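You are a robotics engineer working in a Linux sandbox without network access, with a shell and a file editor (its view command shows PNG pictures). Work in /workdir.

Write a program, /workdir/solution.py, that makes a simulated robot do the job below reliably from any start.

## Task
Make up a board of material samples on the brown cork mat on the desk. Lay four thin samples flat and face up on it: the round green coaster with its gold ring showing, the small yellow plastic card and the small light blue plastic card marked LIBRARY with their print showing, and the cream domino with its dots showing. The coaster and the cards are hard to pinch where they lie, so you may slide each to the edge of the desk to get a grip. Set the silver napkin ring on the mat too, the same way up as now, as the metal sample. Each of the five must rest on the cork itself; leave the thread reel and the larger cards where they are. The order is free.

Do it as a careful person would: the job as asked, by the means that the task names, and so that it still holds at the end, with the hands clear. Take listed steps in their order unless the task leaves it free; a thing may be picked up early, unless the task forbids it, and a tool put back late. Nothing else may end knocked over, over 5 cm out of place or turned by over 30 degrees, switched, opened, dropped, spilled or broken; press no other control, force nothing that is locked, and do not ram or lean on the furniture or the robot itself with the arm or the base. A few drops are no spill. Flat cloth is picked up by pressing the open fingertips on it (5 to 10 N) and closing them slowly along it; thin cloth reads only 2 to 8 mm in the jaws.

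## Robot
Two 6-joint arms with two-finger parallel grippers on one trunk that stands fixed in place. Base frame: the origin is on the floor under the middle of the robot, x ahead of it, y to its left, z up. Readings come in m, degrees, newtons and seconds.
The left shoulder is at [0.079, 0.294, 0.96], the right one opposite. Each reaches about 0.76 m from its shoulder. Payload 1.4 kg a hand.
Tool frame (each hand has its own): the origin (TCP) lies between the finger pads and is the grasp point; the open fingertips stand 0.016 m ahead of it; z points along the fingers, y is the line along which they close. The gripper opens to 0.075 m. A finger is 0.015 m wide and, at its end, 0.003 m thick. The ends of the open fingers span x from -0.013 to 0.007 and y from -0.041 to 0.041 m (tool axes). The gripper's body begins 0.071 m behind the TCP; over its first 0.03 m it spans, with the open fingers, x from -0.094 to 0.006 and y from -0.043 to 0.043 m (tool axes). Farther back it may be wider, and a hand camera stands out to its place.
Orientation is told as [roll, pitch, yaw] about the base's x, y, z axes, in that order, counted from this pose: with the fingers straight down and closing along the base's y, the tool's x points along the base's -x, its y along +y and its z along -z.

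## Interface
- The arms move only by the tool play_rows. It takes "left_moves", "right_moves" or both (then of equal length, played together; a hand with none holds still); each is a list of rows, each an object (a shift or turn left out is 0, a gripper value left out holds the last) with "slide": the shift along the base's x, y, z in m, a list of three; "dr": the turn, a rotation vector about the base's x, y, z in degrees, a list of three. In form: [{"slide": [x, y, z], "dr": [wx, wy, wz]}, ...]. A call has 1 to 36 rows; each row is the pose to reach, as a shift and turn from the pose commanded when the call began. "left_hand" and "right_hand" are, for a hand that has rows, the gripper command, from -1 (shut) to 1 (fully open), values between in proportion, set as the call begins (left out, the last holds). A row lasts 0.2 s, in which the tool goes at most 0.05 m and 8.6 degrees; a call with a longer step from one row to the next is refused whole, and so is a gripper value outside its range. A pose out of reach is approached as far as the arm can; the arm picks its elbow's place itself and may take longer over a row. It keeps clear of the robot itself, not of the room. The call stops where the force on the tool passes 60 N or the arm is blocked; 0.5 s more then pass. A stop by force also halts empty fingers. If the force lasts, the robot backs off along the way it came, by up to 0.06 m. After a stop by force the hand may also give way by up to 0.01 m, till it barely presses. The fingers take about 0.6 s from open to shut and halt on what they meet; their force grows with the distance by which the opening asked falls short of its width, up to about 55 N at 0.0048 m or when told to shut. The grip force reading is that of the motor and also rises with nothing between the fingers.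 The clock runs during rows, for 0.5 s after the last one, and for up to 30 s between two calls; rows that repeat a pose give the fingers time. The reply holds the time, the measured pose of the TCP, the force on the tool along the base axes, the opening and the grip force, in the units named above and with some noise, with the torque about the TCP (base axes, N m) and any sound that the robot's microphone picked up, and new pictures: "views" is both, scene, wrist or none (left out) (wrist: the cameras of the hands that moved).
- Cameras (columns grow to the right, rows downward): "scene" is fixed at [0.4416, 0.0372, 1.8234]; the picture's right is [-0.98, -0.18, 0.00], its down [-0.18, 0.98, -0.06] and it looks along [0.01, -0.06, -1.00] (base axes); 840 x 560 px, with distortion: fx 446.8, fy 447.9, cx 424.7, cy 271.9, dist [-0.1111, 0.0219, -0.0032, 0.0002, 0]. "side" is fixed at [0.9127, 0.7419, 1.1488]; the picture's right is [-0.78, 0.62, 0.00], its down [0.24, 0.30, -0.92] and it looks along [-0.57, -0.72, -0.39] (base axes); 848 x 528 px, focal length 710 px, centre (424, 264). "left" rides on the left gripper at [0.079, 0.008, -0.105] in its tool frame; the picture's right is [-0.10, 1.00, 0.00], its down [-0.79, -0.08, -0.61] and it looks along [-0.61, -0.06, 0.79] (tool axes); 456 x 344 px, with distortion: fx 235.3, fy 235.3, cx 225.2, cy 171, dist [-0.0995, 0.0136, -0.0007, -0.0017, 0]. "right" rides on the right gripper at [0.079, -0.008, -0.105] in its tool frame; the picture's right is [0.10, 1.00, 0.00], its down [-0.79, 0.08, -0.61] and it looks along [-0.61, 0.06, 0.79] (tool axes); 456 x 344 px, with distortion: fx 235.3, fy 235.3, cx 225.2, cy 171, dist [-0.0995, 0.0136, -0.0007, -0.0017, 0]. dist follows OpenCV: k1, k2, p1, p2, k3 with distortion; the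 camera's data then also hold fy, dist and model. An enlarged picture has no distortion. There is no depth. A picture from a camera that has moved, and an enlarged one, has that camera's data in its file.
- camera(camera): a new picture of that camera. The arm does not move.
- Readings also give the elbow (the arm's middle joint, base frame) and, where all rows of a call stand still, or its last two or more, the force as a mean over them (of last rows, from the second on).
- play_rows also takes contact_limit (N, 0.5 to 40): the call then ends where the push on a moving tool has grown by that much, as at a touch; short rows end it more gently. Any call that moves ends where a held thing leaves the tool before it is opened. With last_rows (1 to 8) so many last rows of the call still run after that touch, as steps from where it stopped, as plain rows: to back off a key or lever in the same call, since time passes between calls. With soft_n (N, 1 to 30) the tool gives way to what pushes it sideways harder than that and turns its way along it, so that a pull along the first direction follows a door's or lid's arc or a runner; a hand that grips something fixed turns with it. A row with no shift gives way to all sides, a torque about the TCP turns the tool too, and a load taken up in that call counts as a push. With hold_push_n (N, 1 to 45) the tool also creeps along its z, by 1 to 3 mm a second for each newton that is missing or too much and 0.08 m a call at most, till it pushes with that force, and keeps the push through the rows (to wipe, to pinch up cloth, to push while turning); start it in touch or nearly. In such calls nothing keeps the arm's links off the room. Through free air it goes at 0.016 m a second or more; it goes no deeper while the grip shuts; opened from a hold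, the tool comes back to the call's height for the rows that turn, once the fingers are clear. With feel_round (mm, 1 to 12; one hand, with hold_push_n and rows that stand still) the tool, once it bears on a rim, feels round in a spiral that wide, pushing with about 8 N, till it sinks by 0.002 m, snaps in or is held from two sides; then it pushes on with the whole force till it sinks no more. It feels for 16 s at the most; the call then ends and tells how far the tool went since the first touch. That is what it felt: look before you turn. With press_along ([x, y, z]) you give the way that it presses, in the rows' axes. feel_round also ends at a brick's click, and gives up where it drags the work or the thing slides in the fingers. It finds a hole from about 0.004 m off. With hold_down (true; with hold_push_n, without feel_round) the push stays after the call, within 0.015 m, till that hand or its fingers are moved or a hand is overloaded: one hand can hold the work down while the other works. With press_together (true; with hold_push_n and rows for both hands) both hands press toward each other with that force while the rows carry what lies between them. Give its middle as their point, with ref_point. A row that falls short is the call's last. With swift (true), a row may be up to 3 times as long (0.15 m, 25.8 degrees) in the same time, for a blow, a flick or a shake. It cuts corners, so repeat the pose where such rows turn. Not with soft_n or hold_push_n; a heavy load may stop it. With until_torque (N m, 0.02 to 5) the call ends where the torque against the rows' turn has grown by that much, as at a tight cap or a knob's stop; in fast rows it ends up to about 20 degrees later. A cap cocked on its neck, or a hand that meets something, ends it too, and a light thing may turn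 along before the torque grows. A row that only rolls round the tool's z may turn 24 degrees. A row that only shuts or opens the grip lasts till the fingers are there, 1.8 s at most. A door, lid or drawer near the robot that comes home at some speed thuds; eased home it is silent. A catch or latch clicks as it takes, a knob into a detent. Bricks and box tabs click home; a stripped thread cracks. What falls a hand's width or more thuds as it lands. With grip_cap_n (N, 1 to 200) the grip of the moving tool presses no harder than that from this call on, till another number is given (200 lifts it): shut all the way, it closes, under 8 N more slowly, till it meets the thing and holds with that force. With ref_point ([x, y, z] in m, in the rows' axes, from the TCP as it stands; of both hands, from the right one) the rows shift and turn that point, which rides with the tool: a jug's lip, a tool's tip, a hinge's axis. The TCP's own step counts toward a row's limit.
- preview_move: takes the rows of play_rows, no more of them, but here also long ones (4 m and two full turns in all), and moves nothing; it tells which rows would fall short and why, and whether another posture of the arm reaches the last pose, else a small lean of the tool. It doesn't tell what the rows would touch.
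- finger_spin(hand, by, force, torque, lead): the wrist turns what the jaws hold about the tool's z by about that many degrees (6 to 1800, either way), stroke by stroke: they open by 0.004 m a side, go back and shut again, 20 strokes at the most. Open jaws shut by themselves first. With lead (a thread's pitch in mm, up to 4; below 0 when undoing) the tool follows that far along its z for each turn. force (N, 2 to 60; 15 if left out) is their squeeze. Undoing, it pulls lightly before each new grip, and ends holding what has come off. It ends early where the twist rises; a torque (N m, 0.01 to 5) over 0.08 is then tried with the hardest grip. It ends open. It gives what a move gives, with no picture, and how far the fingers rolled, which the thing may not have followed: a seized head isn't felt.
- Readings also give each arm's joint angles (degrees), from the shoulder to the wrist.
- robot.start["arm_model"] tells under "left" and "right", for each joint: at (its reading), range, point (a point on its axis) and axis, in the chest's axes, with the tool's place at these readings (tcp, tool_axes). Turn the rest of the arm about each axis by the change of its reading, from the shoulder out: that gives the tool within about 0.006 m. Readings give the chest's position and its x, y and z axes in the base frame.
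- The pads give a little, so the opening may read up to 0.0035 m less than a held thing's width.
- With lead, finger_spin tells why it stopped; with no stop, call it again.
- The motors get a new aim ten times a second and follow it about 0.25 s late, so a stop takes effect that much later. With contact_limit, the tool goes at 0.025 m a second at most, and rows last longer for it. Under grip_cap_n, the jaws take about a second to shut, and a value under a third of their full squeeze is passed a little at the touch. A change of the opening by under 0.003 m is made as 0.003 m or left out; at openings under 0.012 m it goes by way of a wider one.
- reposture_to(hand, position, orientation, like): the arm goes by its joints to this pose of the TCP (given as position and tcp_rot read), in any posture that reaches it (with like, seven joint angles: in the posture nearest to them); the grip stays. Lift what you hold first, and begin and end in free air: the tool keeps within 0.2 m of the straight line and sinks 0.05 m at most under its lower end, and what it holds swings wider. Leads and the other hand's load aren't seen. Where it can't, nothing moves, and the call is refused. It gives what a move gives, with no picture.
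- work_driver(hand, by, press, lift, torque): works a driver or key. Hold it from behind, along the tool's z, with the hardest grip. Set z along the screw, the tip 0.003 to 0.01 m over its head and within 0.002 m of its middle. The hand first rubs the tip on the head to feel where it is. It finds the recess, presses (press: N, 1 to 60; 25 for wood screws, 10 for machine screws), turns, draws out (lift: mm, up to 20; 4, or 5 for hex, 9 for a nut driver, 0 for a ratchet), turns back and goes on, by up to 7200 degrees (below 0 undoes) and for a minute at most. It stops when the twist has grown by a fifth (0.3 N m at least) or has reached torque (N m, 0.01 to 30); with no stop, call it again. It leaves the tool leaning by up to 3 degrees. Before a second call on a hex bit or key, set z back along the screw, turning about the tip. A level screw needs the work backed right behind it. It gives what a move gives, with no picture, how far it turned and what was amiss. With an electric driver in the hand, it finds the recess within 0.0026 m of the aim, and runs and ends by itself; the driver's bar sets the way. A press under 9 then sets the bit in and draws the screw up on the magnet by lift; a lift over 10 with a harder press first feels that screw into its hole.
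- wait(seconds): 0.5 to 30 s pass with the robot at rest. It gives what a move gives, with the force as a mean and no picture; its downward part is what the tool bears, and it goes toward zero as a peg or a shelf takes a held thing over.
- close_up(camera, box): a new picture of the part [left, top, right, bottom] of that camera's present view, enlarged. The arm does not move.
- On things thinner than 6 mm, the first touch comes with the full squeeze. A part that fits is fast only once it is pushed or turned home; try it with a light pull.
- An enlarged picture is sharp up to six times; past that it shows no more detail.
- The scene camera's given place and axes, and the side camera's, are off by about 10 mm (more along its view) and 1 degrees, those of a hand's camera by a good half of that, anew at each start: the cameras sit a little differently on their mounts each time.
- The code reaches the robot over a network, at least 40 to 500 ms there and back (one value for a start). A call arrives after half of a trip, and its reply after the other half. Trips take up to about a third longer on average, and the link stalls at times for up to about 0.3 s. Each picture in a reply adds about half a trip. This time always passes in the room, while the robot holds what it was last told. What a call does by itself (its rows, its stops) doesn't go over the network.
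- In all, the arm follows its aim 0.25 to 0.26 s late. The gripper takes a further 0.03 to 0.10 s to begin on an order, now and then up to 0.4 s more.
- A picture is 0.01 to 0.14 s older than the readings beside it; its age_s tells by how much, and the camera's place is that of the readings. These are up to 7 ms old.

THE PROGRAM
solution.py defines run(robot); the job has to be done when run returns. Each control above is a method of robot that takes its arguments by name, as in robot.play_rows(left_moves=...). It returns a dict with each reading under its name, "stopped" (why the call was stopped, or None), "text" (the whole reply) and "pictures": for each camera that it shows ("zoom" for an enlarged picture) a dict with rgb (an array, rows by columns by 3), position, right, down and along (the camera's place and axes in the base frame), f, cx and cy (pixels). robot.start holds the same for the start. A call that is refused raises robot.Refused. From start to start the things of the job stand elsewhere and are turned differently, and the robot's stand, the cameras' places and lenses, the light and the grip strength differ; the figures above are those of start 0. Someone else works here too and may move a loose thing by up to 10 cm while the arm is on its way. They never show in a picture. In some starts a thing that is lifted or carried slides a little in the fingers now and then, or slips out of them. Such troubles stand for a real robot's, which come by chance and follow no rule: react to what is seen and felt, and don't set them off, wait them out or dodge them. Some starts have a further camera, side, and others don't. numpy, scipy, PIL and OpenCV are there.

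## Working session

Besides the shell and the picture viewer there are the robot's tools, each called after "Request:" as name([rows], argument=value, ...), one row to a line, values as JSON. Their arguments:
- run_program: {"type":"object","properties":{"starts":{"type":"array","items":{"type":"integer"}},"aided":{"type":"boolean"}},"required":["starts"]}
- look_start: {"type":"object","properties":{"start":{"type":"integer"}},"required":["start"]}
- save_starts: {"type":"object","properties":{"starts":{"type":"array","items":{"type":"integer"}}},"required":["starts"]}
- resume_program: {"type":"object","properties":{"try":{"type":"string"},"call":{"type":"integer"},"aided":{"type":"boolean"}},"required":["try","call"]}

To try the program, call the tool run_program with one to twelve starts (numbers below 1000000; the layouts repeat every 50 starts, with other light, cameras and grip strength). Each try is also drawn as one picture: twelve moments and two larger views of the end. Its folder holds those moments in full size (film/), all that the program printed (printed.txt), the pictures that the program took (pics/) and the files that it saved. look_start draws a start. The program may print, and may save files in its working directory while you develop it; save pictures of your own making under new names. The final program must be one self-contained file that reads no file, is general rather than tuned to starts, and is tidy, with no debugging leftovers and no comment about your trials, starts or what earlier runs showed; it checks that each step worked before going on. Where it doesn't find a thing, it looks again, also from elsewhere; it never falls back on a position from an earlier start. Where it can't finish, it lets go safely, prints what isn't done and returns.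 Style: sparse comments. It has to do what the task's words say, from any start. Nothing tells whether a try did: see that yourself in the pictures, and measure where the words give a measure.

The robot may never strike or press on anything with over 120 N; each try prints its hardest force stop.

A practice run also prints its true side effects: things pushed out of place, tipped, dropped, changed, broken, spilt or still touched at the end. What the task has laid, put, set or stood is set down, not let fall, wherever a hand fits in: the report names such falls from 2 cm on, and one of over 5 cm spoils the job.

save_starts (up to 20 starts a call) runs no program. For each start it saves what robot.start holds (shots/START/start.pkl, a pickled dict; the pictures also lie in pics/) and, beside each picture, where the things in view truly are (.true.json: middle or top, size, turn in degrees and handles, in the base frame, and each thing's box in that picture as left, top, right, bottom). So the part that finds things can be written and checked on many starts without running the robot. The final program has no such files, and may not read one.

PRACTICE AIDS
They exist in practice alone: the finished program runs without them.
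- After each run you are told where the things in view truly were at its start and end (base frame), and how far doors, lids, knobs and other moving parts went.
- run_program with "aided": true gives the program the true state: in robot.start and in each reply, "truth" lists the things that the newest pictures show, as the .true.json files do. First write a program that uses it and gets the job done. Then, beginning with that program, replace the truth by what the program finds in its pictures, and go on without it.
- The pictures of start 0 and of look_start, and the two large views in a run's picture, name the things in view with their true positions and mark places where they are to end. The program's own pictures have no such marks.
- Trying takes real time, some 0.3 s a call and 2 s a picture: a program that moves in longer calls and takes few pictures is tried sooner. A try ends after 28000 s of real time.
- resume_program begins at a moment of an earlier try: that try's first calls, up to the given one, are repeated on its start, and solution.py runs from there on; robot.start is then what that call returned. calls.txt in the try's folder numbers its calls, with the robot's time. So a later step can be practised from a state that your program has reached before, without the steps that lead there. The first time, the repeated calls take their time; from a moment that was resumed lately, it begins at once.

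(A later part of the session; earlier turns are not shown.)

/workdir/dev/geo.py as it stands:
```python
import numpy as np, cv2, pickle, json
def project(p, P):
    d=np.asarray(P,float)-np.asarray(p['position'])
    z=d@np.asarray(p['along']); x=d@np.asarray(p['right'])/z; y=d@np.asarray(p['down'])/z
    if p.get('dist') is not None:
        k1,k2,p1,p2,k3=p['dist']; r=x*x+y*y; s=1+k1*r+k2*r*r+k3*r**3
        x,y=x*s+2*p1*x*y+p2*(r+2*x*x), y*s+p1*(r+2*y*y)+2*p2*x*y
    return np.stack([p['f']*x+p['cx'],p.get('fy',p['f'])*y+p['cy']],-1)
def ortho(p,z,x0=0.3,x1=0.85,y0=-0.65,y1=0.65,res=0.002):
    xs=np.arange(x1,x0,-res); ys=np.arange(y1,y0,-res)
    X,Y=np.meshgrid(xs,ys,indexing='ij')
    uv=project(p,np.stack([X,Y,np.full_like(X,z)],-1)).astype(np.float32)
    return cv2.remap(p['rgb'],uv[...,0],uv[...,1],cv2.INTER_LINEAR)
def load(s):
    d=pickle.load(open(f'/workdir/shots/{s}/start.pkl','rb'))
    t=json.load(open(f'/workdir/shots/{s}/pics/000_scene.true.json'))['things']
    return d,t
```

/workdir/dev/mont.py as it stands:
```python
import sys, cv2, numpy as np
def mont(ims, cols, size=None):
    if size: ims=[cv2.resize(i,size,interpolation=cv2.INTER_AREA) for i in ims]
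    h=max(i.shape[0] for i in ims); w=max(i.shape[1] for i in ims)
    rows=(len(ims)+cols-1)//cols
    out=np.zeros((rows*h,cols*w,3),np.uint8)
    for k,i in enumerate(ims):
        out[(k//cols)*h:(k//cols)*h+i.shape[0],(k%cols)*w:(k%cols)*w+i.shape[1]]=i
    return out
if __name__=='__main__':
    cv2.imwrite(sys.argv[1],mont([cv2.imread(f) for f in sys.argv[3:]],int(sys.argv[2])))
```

```bash
mkdir -p /workdir/src; cd /workdir/src; cat > p1_vision.py <<'E'
"""Lays the coaster, both small cards, the domino and the napkin ring on the cork mat.

Everything is planned in a map frame: the scene camera's view of the desk, levelled and scaled
on things of known size. Each arm is registered to that map through its hand camera.
"""
import itertools

import cv2
import numpy as np
from scipy.optimize import least_squares
from scipy.spatial.transform import Rotation

DEG = np.pi / 180
UP = np.array([0.0, 0.0, 1.0])
DESK = 0.735  # the desk top in the map frame; its height for each arm is found by sight
SIZE = {
    "mat": (0.2595, 0.1895, 0.007),
    "coaster": (0.0958, 0.0958, 0.006),
    "yellow card": (0.085, 0.054, 0.001),
    "blue card": (0.085, 0.054, 0.001),
    "domino": (0.048, 0.024, 0.008),
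    "ring": (0.045, 0.045, 0.028),
    "reel": (0.030, 0.030, 0.045),
}
ROUND = ("coaster", "ring", "reel")
FLAT = ("coaster", "yellow card", "blue card")
OUTLINED = ("mat",) + FLAT
SAMPLES = FLAT + ("domino", "ring")
PIPS = np.array([[-0.012, 0], [0.006, 0.006], [0.006, -0.006], [0.018, 0.006], [0.018, -0.006]])
MAP_X, MAP_Y, MAP_RES = (0.26, 0.90), (-0.72, 0.72), 0.001


class Setback(Exception):
    """A step didn't work; the desk has to be looked at afresh."""


# ---------------------------------------------------------------- geometry

def rot(vector):
    return cv2.Rodrigues(np.asarray(vector, float))[0]


def rotvec(matrix):
    return Rotation.from_matrix(matrix).as_rotvec()


def heading(angle):
    return np.stack([np.cos(angle), np.sin(angle)], -1)


def turned(xy, angle):
    c, s = np.cos(angle), np.sin(angle)
    return np.stack([c * xy[..., 0] - s * xy[..., 1], s * xy[..., 0] + c * xy[..., 1]], -1)


def norm(v):
    return np.linalg.norm(v, axis=-1)


def distance(kind, pose, xy):
    """Signed distance from points to the footprint of a thing at pose (x, y, yaw)."""
    if kind in ROUND:
        return norm(xy - pose[..., :2]) - SIZE[kind][0] / 2
    d = np.abs(turned(xy - pose[..., :2], -pose[..., 2])) - np.array(SIZE[kind][:2]) / 2
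    return norm(np.maximum(d, 0)) + np.minimum(d.max(-1), 0)


def rim(kind, pose=np.zeros(3), count=24):
    points = heading(np.arange(count) * 2 * np.pi / count)
    if kind not in ROUND:
        points = points / np.abs(points).max(1, keepdims=True)
    return pose[..., :2] + turned(points * np.array(SIZE[kind][:2]) / 2, pose[..., 2])


def gap(kind, pose, other, other_pose):
    return min(distance(kind, pose, np.vstack([rim(other, other_pose), other_pose[:2]])).min(),
               distance(other, other_pose, np.vstack([rim(kind, pose), pose[:2]])).min())


# ---------------------------------------------------------------- pictures

def sample(image, uv):
    uv = np.asarray(uv, np.float32)
    return cv2.remap(image, uv[..., 0], uv[..., 1], cv2.INTER_LINEAR)


def blur(image, sigma):
    return cv2.GaussianBlur(image.astype(np.float32), (0, 0), sigma)


def morph(mask, operation, size):
    kernel = cv2.getStructuringElement(cv2.MORPH_ELLIPSE, (size, size))
    return cv2.morphologyEx(mask.astype(np.uint8), operation, kernel)


def tones(colour):
    """Log lightness, red over green and green over blue of colours relative to the desk's."""
    log = np.log(colour + 0.02)
    return log.mean(-1), log[..., 0] - log[..., 1], log[..., 1] - log[..., 2]


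def has_colour(kind, light, red, yellow):
    if kind == "mat":
        return (red > 0.13) & (yellow > 0.2) & (light > -1.3) & (red < 1.3 * yellow)
    if kind == "coaster":
        return (red < -0.07) & (yellow > -0.02) & (light < -0.45) & (yellow - red > 0.14)
    if kind == "yellow card":
        return (abs(yellow - 0.28) < 0.17) & (abs(red - 0.035) < 0.075) & (light > -0.55) & (red < 0.45 * yellow)
    return (red + yellow < -0.045) & (red < -0.02) & (light > -0.45)


class View:
    """A picture with its camera, in colours relative to the desk's white."""

    def __init__(self, rgb, origin, axes, matrix, dist=np.zeros(5), white=None):
        self.rgb, self.origin, self.axes, self.matrix, self.dist = rgb, origin, axes, matrix, dist
        self.white = self.desk_white() if white is None else white
        self.colour = (blur(rgb, 0.7) / self.white).astype(np.float32)
        self.tones = tones(self.colour)

    @classmethod
    def of(cls, picture, pose=None, white=None):
        if pose is None:
            axes = np.column_stack([picture["right"], picture["down"], picture["along"]])
            pose = np.array(picture["position"]), rot(rotvec(axes))
        matrix = np.array([[picture["f"], 0, picture["cx"] - 0.5],
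                           [0, picture.get("fy", picture["f"]), picture["cy"] - 0.5], [0, 0, 1]])
        return cls(picture["rgb"], *pose, matrix, np.array(picture.get("dist", np.zeros(5)), float), white)

    def desk_white(self):
        height, width = self.rgb.shape[:2]
        uv = np.mgrid[2:width:5, 2:height:5].reshape(2, -1).T
        xy = self.ground(uv)
        on_desk = (abs(xy[:, 0] - 0.62) < 0.15) & (abs(xy[:, 1]) < 0.6)
        if on_desk.sum() > 50:
            uv = uv[on_desk]
        colours = self.rgb[uv[:, 1], uv[:, 0]].astype(float)
        level = colours.min(1)
        return np.maximum(np.median(colours[level >= 0.85 * np.percentile(level, 95)], 0), 1)

    def rays(self, uv):
        uv = np.asarray(uv, float).reshape(-1, 1, 2)
        xy = cv2.undistortPointsIter(uv, self.matrix, self.dist, None, None, (3, 20, 1e-9))[:, 0]
        return np.column_stack([xy, np.ones(len(xy))])

    def ground(self, uv, z=DESK):
        d = self.rays(uv) @ self.axes.T
        return self.origin[:2] + d[:, :2] * (z - self.origin[2]) / np.minimum(d[:, 2:], -1e-3)

    def pixel(self, xy, z=DESK):
        d = (xy - self.origin[:2]) @ self.axes[:2] + np.multiply.outer(z - self.origin[2], self.axes[2])
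        depth = np.maximum(d[..., 2], 1e-3)
        x, y = d[..., 0] / depth, d[..., 1] / depth
        k1, k2, p1, p2, k3 = self.dist
        r = x * x + y * y
        gain = 1 + r * (k1 + r * (k2 + r * k3))
        bent = np.stack([x * gain + 2 * p1 * x * y + p2 * (r + 2 * x * x),
                         y * gain + 2 * p2 * x * y + p1 * (r + 2 * y * y)], -1)
        return bent * np.diag(self.matrix)[:2] + self.matrix[:2, 2]

    def shows(self, uv, border=2):
        return ((uv > border) & (uv < np.array(self.rgb.shape[1::-1]) - 1 - border)).all(-1)

    def blobs(self, kind):
        mask = morph(morph(has_colour(kind, *self.tones), cv2.MORPH_OPEN, 3), cv2.MORPH_CLOSE, 7)
        contours = cv2.findContours(mask, cv2.RETR_EXTERNAL, cv2.CHAIN_APPROX_NONE)[0]
        return [c[:, 0] for c in contours if cv2.contourArea(c) > 250]


class Outline:
    """Sub-pixel edge points of a coloured blob, as rays of the camera that saw it."""

    def __init__(self, view, kind, contour):
        count = len(contour)
        at = np.linspace(0, count, min(160 if kind == "mat" else 80, count // 3), endpoint=False).astype(int)
        along = (contour[(at + 5) % count] - contour[at - 5]).astype(float)
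        along /= norm(along)[:, None] + 1e-9
        out = turned(along, np.pi / 2)
        uv = contour[at, None] + out[:, None] * np.arange(-5, 5.1, 0.5)[:, None]
        profile = sample(view.colour, uv)
        inner, outer = profile[:, :3].mean(1), profile[:, -3:].mean(1)
        step = outer - inner
        axis = step - (0.5 if kind == "coaster" else 0.95) * step.mean(1, keepdims=True)
        share = ((profile - inner[:, None]) * axis[:, None]).sum(2) / ((step * axis).sum(1)[:, None] + 1e-9)
        shift = 5.25 - 0.5 * np.clip(2 * share - 0.5, 0, 1).sum(1)
        lit = profile[:, -6:].max(2).min(1) > 0.48
        good = (has_colour(kind, *tones(inner)) & ~has_colour(kind, *tones(outer))
                & lit & (abs(shift) < 3.5) & view.shows(uv).all(1) & (norm(along) > 0.5))
        self.kind, self.count = kind, int(good.sum())
        if self.count:
            points = (contour[at] + out * shift[:, None])[good]
            self.rays, here = view.rays(points), view.ground(points)
            a, b = view.ground(points + out[good]) - here, view.ground(points + along[good]) - here
            self.pixel_size = abs(a[:, 0] * b[:, 1] - a[:, 1] * b[:, 0]) / (norm(b) + 1e-9) + 1e-6

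    def misfit(self, pose, z, origin, axes):
        """Distances in pixels between the edge points and the silhouette of the thing lying at z."""
        d = self.rays @ axes.T
        slope = d[:, :2] / np.minimum(d[:, 2:], -1e-3)
        bevel = 0.001 if self.kind == "mat" else 0
        low, high = (distance(self.kind, pose, origin[:2] + slope * (level - origin[2]))
                     for level in (z + bevel, z + SIZE[self.kind][2] - bevel))
        return np.minimum(low, high) / self.pixel_size


def robust_fit(residuals, guess):
    rough = least_squares(residuals, guess, loss="soft_l1", x_scale=0.01, max_nfev=60)
    return least_squares(residuals, rough.x, loss="cauchy", f_scale=0.7, x_scale=0.01, max_nfev=40)


# ---------------------------------------------------------------- finding things from above

def find_outlined(top, kind, height_at):
    """The blob whose edge best fits the thing's known shape, as (pose, outline)."""
    length, width, _ = SIZE[kind]
    girth = np.pi * length if kind in ROUND else 2 * (length + width)
    best, found = 0.4, None
    for contour in top.blobs(kind):
        hull = cv2.convexHull(contour)[:, 0]
        if not 0.35 < cv2.contourArea(hull) * MAP_RES ** 2 / (length * width) < 1.6:
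            continue
        outline = Outline(top, kind, contour)
        if outline.count < 15:
            continue
        z = height_at(top.ground(hull.mean(0))[0])
        centre, _, angle = cv2.minAreaRect(top.ground(hull, z).astype(np.float32))
        for yaw in (angle, angle + 90)[:1 if kind in ROUND else 2]:
            fit = robust_fit(lambda pose: outline.misfit(pose, z, top.origin, top.axes) / (1 + 8 * length),
                             np.r_[centre, yaw * DEG])
            spacing = cv2.arcLength(contour, True) * MAP_RES / min(160 if kind == "mat" else 80, len(contour) // 3)
            score = ((abs(fit.fun) < 1.2).sum() - (fit.fun > 2).sum()) * spacing / girth
            if score > best:
                best, found = score, (fit.x, outline)
    return found


def find_domino(top, height_at):
    grey = top.colour.mean(2)
    spots = blur(grey, 3.5) - blur(grey, 1.0)
    peaks = (spots == cv2.dilate(spots, np.ones((7, 7)))) & (spots > 0.08)
    uv = np.argwhere(peaks)[:, ::-1].astype(float)[:30000]
    if len(uv) < len(PIPS):
        return None
    around = sample(top.colour.min(2), uv[:, None] + 4.7 * heading(np.arange(12) * 30 * DEG))
    middle = sample(grey, uv[:, None])[:, 0]
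    uv = uv[(np.sort(around, 1)[:, 1] > middle + 0.2) & (np.median(around, 1) > 0.65)]
    if len(uv) < len(PIPS):
        return None
    xy = top.ground(uv, DESK + SIZE["domino"][2])
    span = PIPS[3] - PIPS[0]
    best, found = 0.0025, None
    for i, j in np.argwhere(abs(norm(xy[:, None] - xy) - norm(span)) < 0.003):
        yaw = np.arctan2(*(xy[j] - xy[i])[::-1]) - np.arctan2(span[1], span[0])
        chosen = norm((xy[i] + turned(PIPS - PIPS[0], yaw))[:, None] - xy).argmin(1)
        seen = top.ground(uv[chosen], height_at(xy[chosen].mean(0)) + SIZE["domino"][2])
        a, b = PIPS - PIPS.mean(0), seen - seen.mean(0)
        yaw = np.arctan2((a[:, 0] * b[:, 1] - a[:, 1] * b[:, 0]).sum(), (a * b).sum())
        error = norm(turned(a, yaw) - b).max()
        if error < best:
            best, found = error, np.r_[seen.mean(0) - turned(PIPS.mean(0), yaw), yaw]
    return found


def radial_slope(top, image, centres, radius, z):
    """How the image changes outward across a level circle round each centre."""
    spokes = heading(np.arange(40) * 9 * DEG)
    inner, outer = (sample(image, top.pixel(centres[:, None] + (radius + d) * spokes, z)) for d in (-0.0012, 0.0012))
    return outer - inner


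def dips(image, inner, outer, depth, count):
    """Pixels of the deepest blobs that are darker than what surrounds them."""
    contrast = blur(image, outer) - blur(image, inner)
    found = np.argwhere((contrast == cv2.dilate(contrast, np.ones((21, 21)))) & (contrast > depth))
    return found[np.argsort(-contrast[tuple(found.T)])[:count], ::-1]


def grid(centre, reach, step):
    ticks = np.arange(-reach, reach + step / 2, step)
    return centre + np.stack(np.meshgrid(ticks, ticks), -1).reshape(-1, 2)


def find_ring(top, height_at, on_desk):
    """A dark hollow inside a colourless rim with sharp inner and outer edges."""
    grey = top.colour.mean(2)
    radius, height = SIZE["ring"][0] / 2, SIZE["ring"][2]
    bore = radius - 0.004
    best, found = 0.5, None
    for uv in dips(grey, 8, 22, 0.04, 80):
        z = height_at(top.ground(uv)[0])
        centre = top.ground(uv, z + height / 2)[0]
        if not on_desk(centre):
            continue
        centres = grid(centre, 0.01, 0.001)
        edges = [np.sqrt(np.minimum(abs(radial_slope(top, grey, centres, r, z + height)), 0.15) / 0.15).mean(1)
                 for r in (bore, radius)]
        score = np.sqrt(edges[0] * edges[1])
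        centre = centres[score.argmax()]
        spokes = heading(np.arange(24) * 15 * DEG)[None]
        wall = sample(top.colour, top.pixel(centre + (radius - 0.002) * spokes, z + height))[0]
        hollow = sample(grey, top.pixel(centre + 0.005 * spokes, z + height / 2)).mean()
        tint = np.median(np.ptp(wall, axis=1) / (wall.mean(1) + 0.02))
        trace("ring?", centre, score.max(), tint, hollow, wall.mean(), level=2)  #D
        if score.max() > best and tint < 0.25 and 0.12 < hollow < wall.mean() - 0.05:
            best, found = score.max(), np.r_[centre, 0.0]
    return found


def find_reel(top, on_desk):
    """A plain white disc that stands out from its own shadow."""
    grey = top.colour.min(2)
    radius, z = SIZE["reel"][0] / 2, DESK + SIZE["reel"][2]
    best, found = 0.55, None
    for uv in dips(grey, 10, 30, 0.015, 120):
        centre = top.ground(uv, z - 0.03)[0]
        if not on_desk(centre):
            continue
        centres = grid(centre, 0.027, 0.0015)
        slope = np.clip(-radial_slope(top, grey, centres, radius, z) / 0.08, -1, 1)
        score = (np.sign(slope) * np.sqrt(abs(slope))).mean(1)
        centre = centres[score.argmax()]
        face = sample(grey, top.pixel(grid(centre, 0.008, 0.002), z)[None])
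        trace("reel?", centre, score.max(), face.min(), level=2)  #D
        if score.max() > best and face.min() > 0.75:
            best, found = score.max(), np.r_[centre, 0.0]
    return found


def find_edge(top):
    """The desk's front edge as (normal pointing onto the desk, offset): the innermost long step to white."""
    pale = blur(1.6 * top.colour[..., 2] - 0.6 * top.colour[..., 0], 0.8)
    ys, xs = np.arange(-0.55, 0.55, 0.004), np.arange(0.32, 0.58, 0.001)

    def steps(x, slope, width):
        xy = np.stack(np.broadcast_arrays(x[:, None] + slope * ys, ys), -1)
        inner, outer = (sample(pale, top.pixel(xy + [d, 0])) for d in (width, -width))
        return inner - outer, inner

    slopes = np.arange(-0.27, 0.27, 0.004)
    scores = []
    for slope in slopes:
        (near, _), (far, inner) = steps(xs, slope, 0.003), steps(xs, slope, 0.007)
        scores.append((np.clip(np.minimum(near, far) / 0.08, 0, 1) * (inner > 0.8)).mean(1))
    i, j = np.unravel_index(np.argmax(scores), (len(slopes), len(xs)))
    trace("edge score", scores[i][j], level=2)  #D
    if scores[i][j] < 0.25:
        return None
    near = xs[j] + np.arange(-0.006, 0.006, 0.00025)
    step = steps(near, slopes[i], 0.001)[0]
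    wide, inner = steps(xs[j:j + 1], slopes[i], 0.007)
    good = (wide[0] > 0.03) & (inner[0] > 0.8)
    x = (near[step.argmax(0)] + slopes[i] * ys)[good]
    offset, slope = robust_fit(lambda v: (v[0] + v[1] * ys[good] - x) / 0.001, [xs[j], slopes[i]]).x
    scale = np.hypot(1, slope)
    return np.array([1, -slope]) / scale, offset / scale


def from_above(views):
    """The scene camera's pictures merged into one that looks straight down, later ones on top."""
    origin = views[0].origin
    xs, ys = np.arange(MAP_X[1], MAP_X[0], -MAP_RES), np.arange(MAP_Y[1], MAP_Y[0], -MAP_RES)
    xy = np.stack(np.meshgrid(xs, ys, indexing="ij"), -1)
    rgb = np.zeros(xy.shape[:2] + (3,), np.uint8)
    for view in views:
        uv = view.pixel(xy)
        shown = view.shows(uv, 1)
        rgb[shown] = sample(view.rgb, uv)[shown]
    focal = (origin[2] - DESK) / MAP_RES
    matrix = np.array([[focal, 0, (ys[0] - origin[1]) / MAP_RES], [0, focal, (xs[0] - origin[0]) / MAP_RES], [0, 0, 1]])
    axes = np.array([[0.0, -1, 0], [-1, 0, 0], [0, 0, -1]])
    return View(rgb, origin, axes, matrix, white=views[0].white)


E
cd ../dev; cat > t_vis.py <<'E'
import sys,time
LOG=[]
def trace(*a,level=1): LOG.append(a)
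exec(open('../src/p1_vision.py').read())
from geo import load
from mont import mont
import json
np.set_printoptions(precision=1,suppress=True,linewidth=220)
ims=[]
for s in range(40):
    d,t=load(s); LOG.clear(); t0=time.time()
    top=from_above([View.of(d['pictures']['scene'])]); h=lambda xy:DESK
    F={k:find_outlined(top,k,h) for k in OUTLINED}; F={k:v and v[0] for k,v in F.items()}
    n,o=find_edge(top); on=lambda xy: 0<xy@n-o<0.33
    F['domino']=find_domino(top,h); F['ring']=find_ring(top,h,on); F['reel']=find_reel(top,on)
    T=dict(zip(['coaster','mat','yellow card','blue card','domino','ring'],[np.array(x['centre'][:2]) for x in t[:6]]))
    ks=[k for k in OUTLINED if F[k] is not None]
    A=cv2.estimateAffinePartial2D(np.array([F[k][:2] for k in ks]),np.array([T[k] for k in ks]),method=cv2.LMEDS)[0]
    err={k[:4]:(None if F[k] is None else round(float(norm(A@np.r_[F[k][:2],1]-T[k]))*1000)) for k in T}
    rs=sorted([(round(float(l[2]),2),round(float(l[3]),2),round(float(l[5]-l[4]),2)) for l in LOG if l[0]=='ring?'])[::-1][:2]
    es=sorted([round(float(l[2]),2) for l in LOG if l[0]=='reel?' and l[3]>0.75])[::-1][:2]
    print(s,*err.values(),rs,es,[round(float(l[1]),2) for l in LOG if l[0]=='edge score'])
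    im=top.rgb[...,::-1].copy()
    for k,p in F.items():
        if p is not None: cv2.polylines(im,[top.pixel(rim(k,p),DESK+SIZE[k][2]).round().astype(np.int32)],True,(255,0,0),3)
    e=np.array([[(o-n[1]*y)/n[0],y] for y in (-.7,.7)]); cv2.polylines(im,[top.pixel(e).round().astype(np.int32)],True,(0,0,255),2)
    ims.append(cv2.resize(im[100:600,120:1320],None,fx=0.27,fy=0.27,interpolation=cv2.INTER_AREA))
print(time.time()-t0)
cv2.imwrite('../view/a.png',mont(ims,5))
E
python3 t_vis.py
```

```text
0 None 0 0 5 2 5 [(0.79, 0.07, 0.2), (0.64, 0.75, -0.02)] [0.98, 0.63] [0.67]
1 None 0 0 0 0 2 [(0.78, 0.02, 0.18), (0.69, 0.6, 0.1)] [1.0, 0.52] [0.84]
2 0 0 0 0 None 1 [(0.76, 0.02, 0.21), (0.61, 0.71, 0.03)] [0.89, 0.55] [0.76]
3 0 0 0 0 1 1 [(0.8, 0.06, 0.14), (0.68, 0.56, -0.08)] [0.97, 0.54] [0.83]
4 None 0 5 0 2 0 [(0.75, 0.02, 0.34), (0.66, 0.69, 0.05)] [0.97, 0.58] [0.76]
5 1 1 1 1 1 1 [(0.99, 0.02, 0.6), (0.64, 0.85, 0.04)] [0.97, 0.57] [1.0]
6 0 1 0 0 0 1 [(0.77, 0.02, 0.19), (0.6, 0.75, 0.08)] [0.87, 0.58] [0.93]
7 None 0 1 0 1 1 [(0.9, 0.01, 0.69), (0.67, 0.58, 0.07)] [0.86, 0.7] [0.8]
8 0 1 0 0 1 1 [(0.88, 0.01, 0.36), (0.66, 0.73, 0.09)] [0.87, 0.56] [0.76]
9 0 1 0 0 1 1 [(0.85, 0.01, 0.45), (0.61, 0.75, 0.13)] [0.84, 0.58] [0.89]
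10 1 1 1 1 1 2 [(0.8, 0.03, 0.21), (0.65, 0.8, -0.05)] [0.89, 0.6] [0.87]
11 None 0 0 0 2 2 [(0.78, 0.04, 0.33), (0.65, 0.77, 0.09)] [0.94, 0.58] [0.8]
12 None 0 0 0 None 1 [(0.8, 0.05, 0.15), (0.63, 0.79, 0.01)] [0.66, 0.53] [0.96]
13 1 1 1 1 1 2 [(0.75, 0.02, 0.2), (0.63, 0.71, 0.02)] [0.86, 0.62] [0.82]
14 2 3 1 1 1 2 [(0.94, 0.03, 0.62), (0.68, 0.53, 0.12)] [0.9, 0.52] [0.83]
15 0 0 0 0 1 2 [(0.81, 0.02, 0.18), (0.67, 0.57, 0.04)] [0.87, 0.52] [0.82]
16 1 0 1 0 1 1 [(0.8, 0.01, 0.25), (0.65, 0.67, 0.09)] [0.88, 0.57] [0.69]
17 1 1 2 1 1 1 [(0.85, 0.01, 0.26), (0.56, 0.06, 0.02)] [1.0, 0.74] [0.79]
18 1 1 1 0 0 1 [(0.84, 0.01, 0.33), (0.62, 0.73, 0.01)] [0.95, 0.94] [0.97]
19 0 0 0 0 0 0 [(0.84, 0.03, 0.34), (0.61, 0.05, -0.07)] [0.74, 0.52] [0.8]
20 None 0 0 2 1 1 [(0.81, 0.06, 0.26), (0.65, 0.83, 0.07)] [0.99, 0.52] [0.8]
21 None 0 97 0 73 20 [(0.8, 0.07, 0.26), (0.56, 0.39, 0.07)] [0.83, 0.58] [0.63]
22 1 376 1 0 1 2 [(0.79, 0.02, 0.22), (0.66, 0.59, -0.02)] [0.86, 0.62] [0.71]
23 0 0 0 0 0 1 [(0.88, 0.02, 0.36), (0.63, 0.65, -0.01)] [0.8, 0.63] [0.63]
24 None 0 1 0 None 1 [(0.73, 0.02, 0.21), (0.64, 0.82, 0.0)] [0.67, 0.57] [0.82]
25 0 0 0 0 0 2 [(0.75, 0.01, 0.17), (0.66, 0.75, -0.01)] [0.86, 0.51] [0.8]
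26 0 0 0 0 1 1 [(1.0, 0.06, 0.65), (0.65, 0.73, 0.09)] [0.86, 0.53] [0.79]
27 None 2 0 0 1 1 [(0.9, 0.04, 0.54), (0.6, 0.68, 0.09)] [0.88, 0.55] [0.56]
28 None 0 0 0 1 1 [(0.77, 0.01, 0.62), (0.67, 0.59, 0.11)] [0.99, 0.55] [0.99]
29 None 0 0 2 1 2 [(0.75, 0.04, 0.17), (0.64, 0.68, 0.07)] [0.9, 0.52] [1.0]
30 None 0 0 3 1 3 [(0.86, 0.0, 0.35), (0.64, 0.77, 0.13)] [0.64, 0.56] [0.96]
31 1 1 1 1 0 1 [(0.96, 0.04, 0.55), (0.68, 0.59, 0.04)] [0.75, 0.56] [0.92]
32 0 3 0 0 0 3 [(0.76, 0.02, 0.23), (0.67, 0.76, 0.05)] [0.97, 0.58] [0.81]
33 None 0 0 2 1 1 [(0.79, 0.03, 0.2), (0.66, 0.72, 0.02)] [0.61, 0.6] [0.75]
34 0 0 0 0 1 2 [(0.86, 0.02, 0.31), (0.68, 0.6, 0.08)] [0.95, 0.67] [0.76]
35 0 1 0 0 1 1 [(0.78, 0.01, 0.11), (0.7, 0.7, -0.06)] [0.58, 0.55] [0.92]
36 1 1 0 0 1 1 [(0.81, 0.03, 0.37), (0.68, 0.71, 0.06)] [0.9, 0.67] [0.94]
37 None 0 0 4 1 4 [(0.78, 0.02, 0.22), (0.68, 0.65, 0.12)] [1.0, 0.62] [0.84]
38 0 0 0 0 0 1 [(0.88, 0.02, 0.39), (0.61, 0.77, 0.08)] [0.82, 0.6] [0.95]
39 None 0 2 0 1 1 [(0.85, 0.02, 0.39), (0.64, 0.65, 0.08)] [0.95, 0.63] [0.82]
2.494825839996338
```

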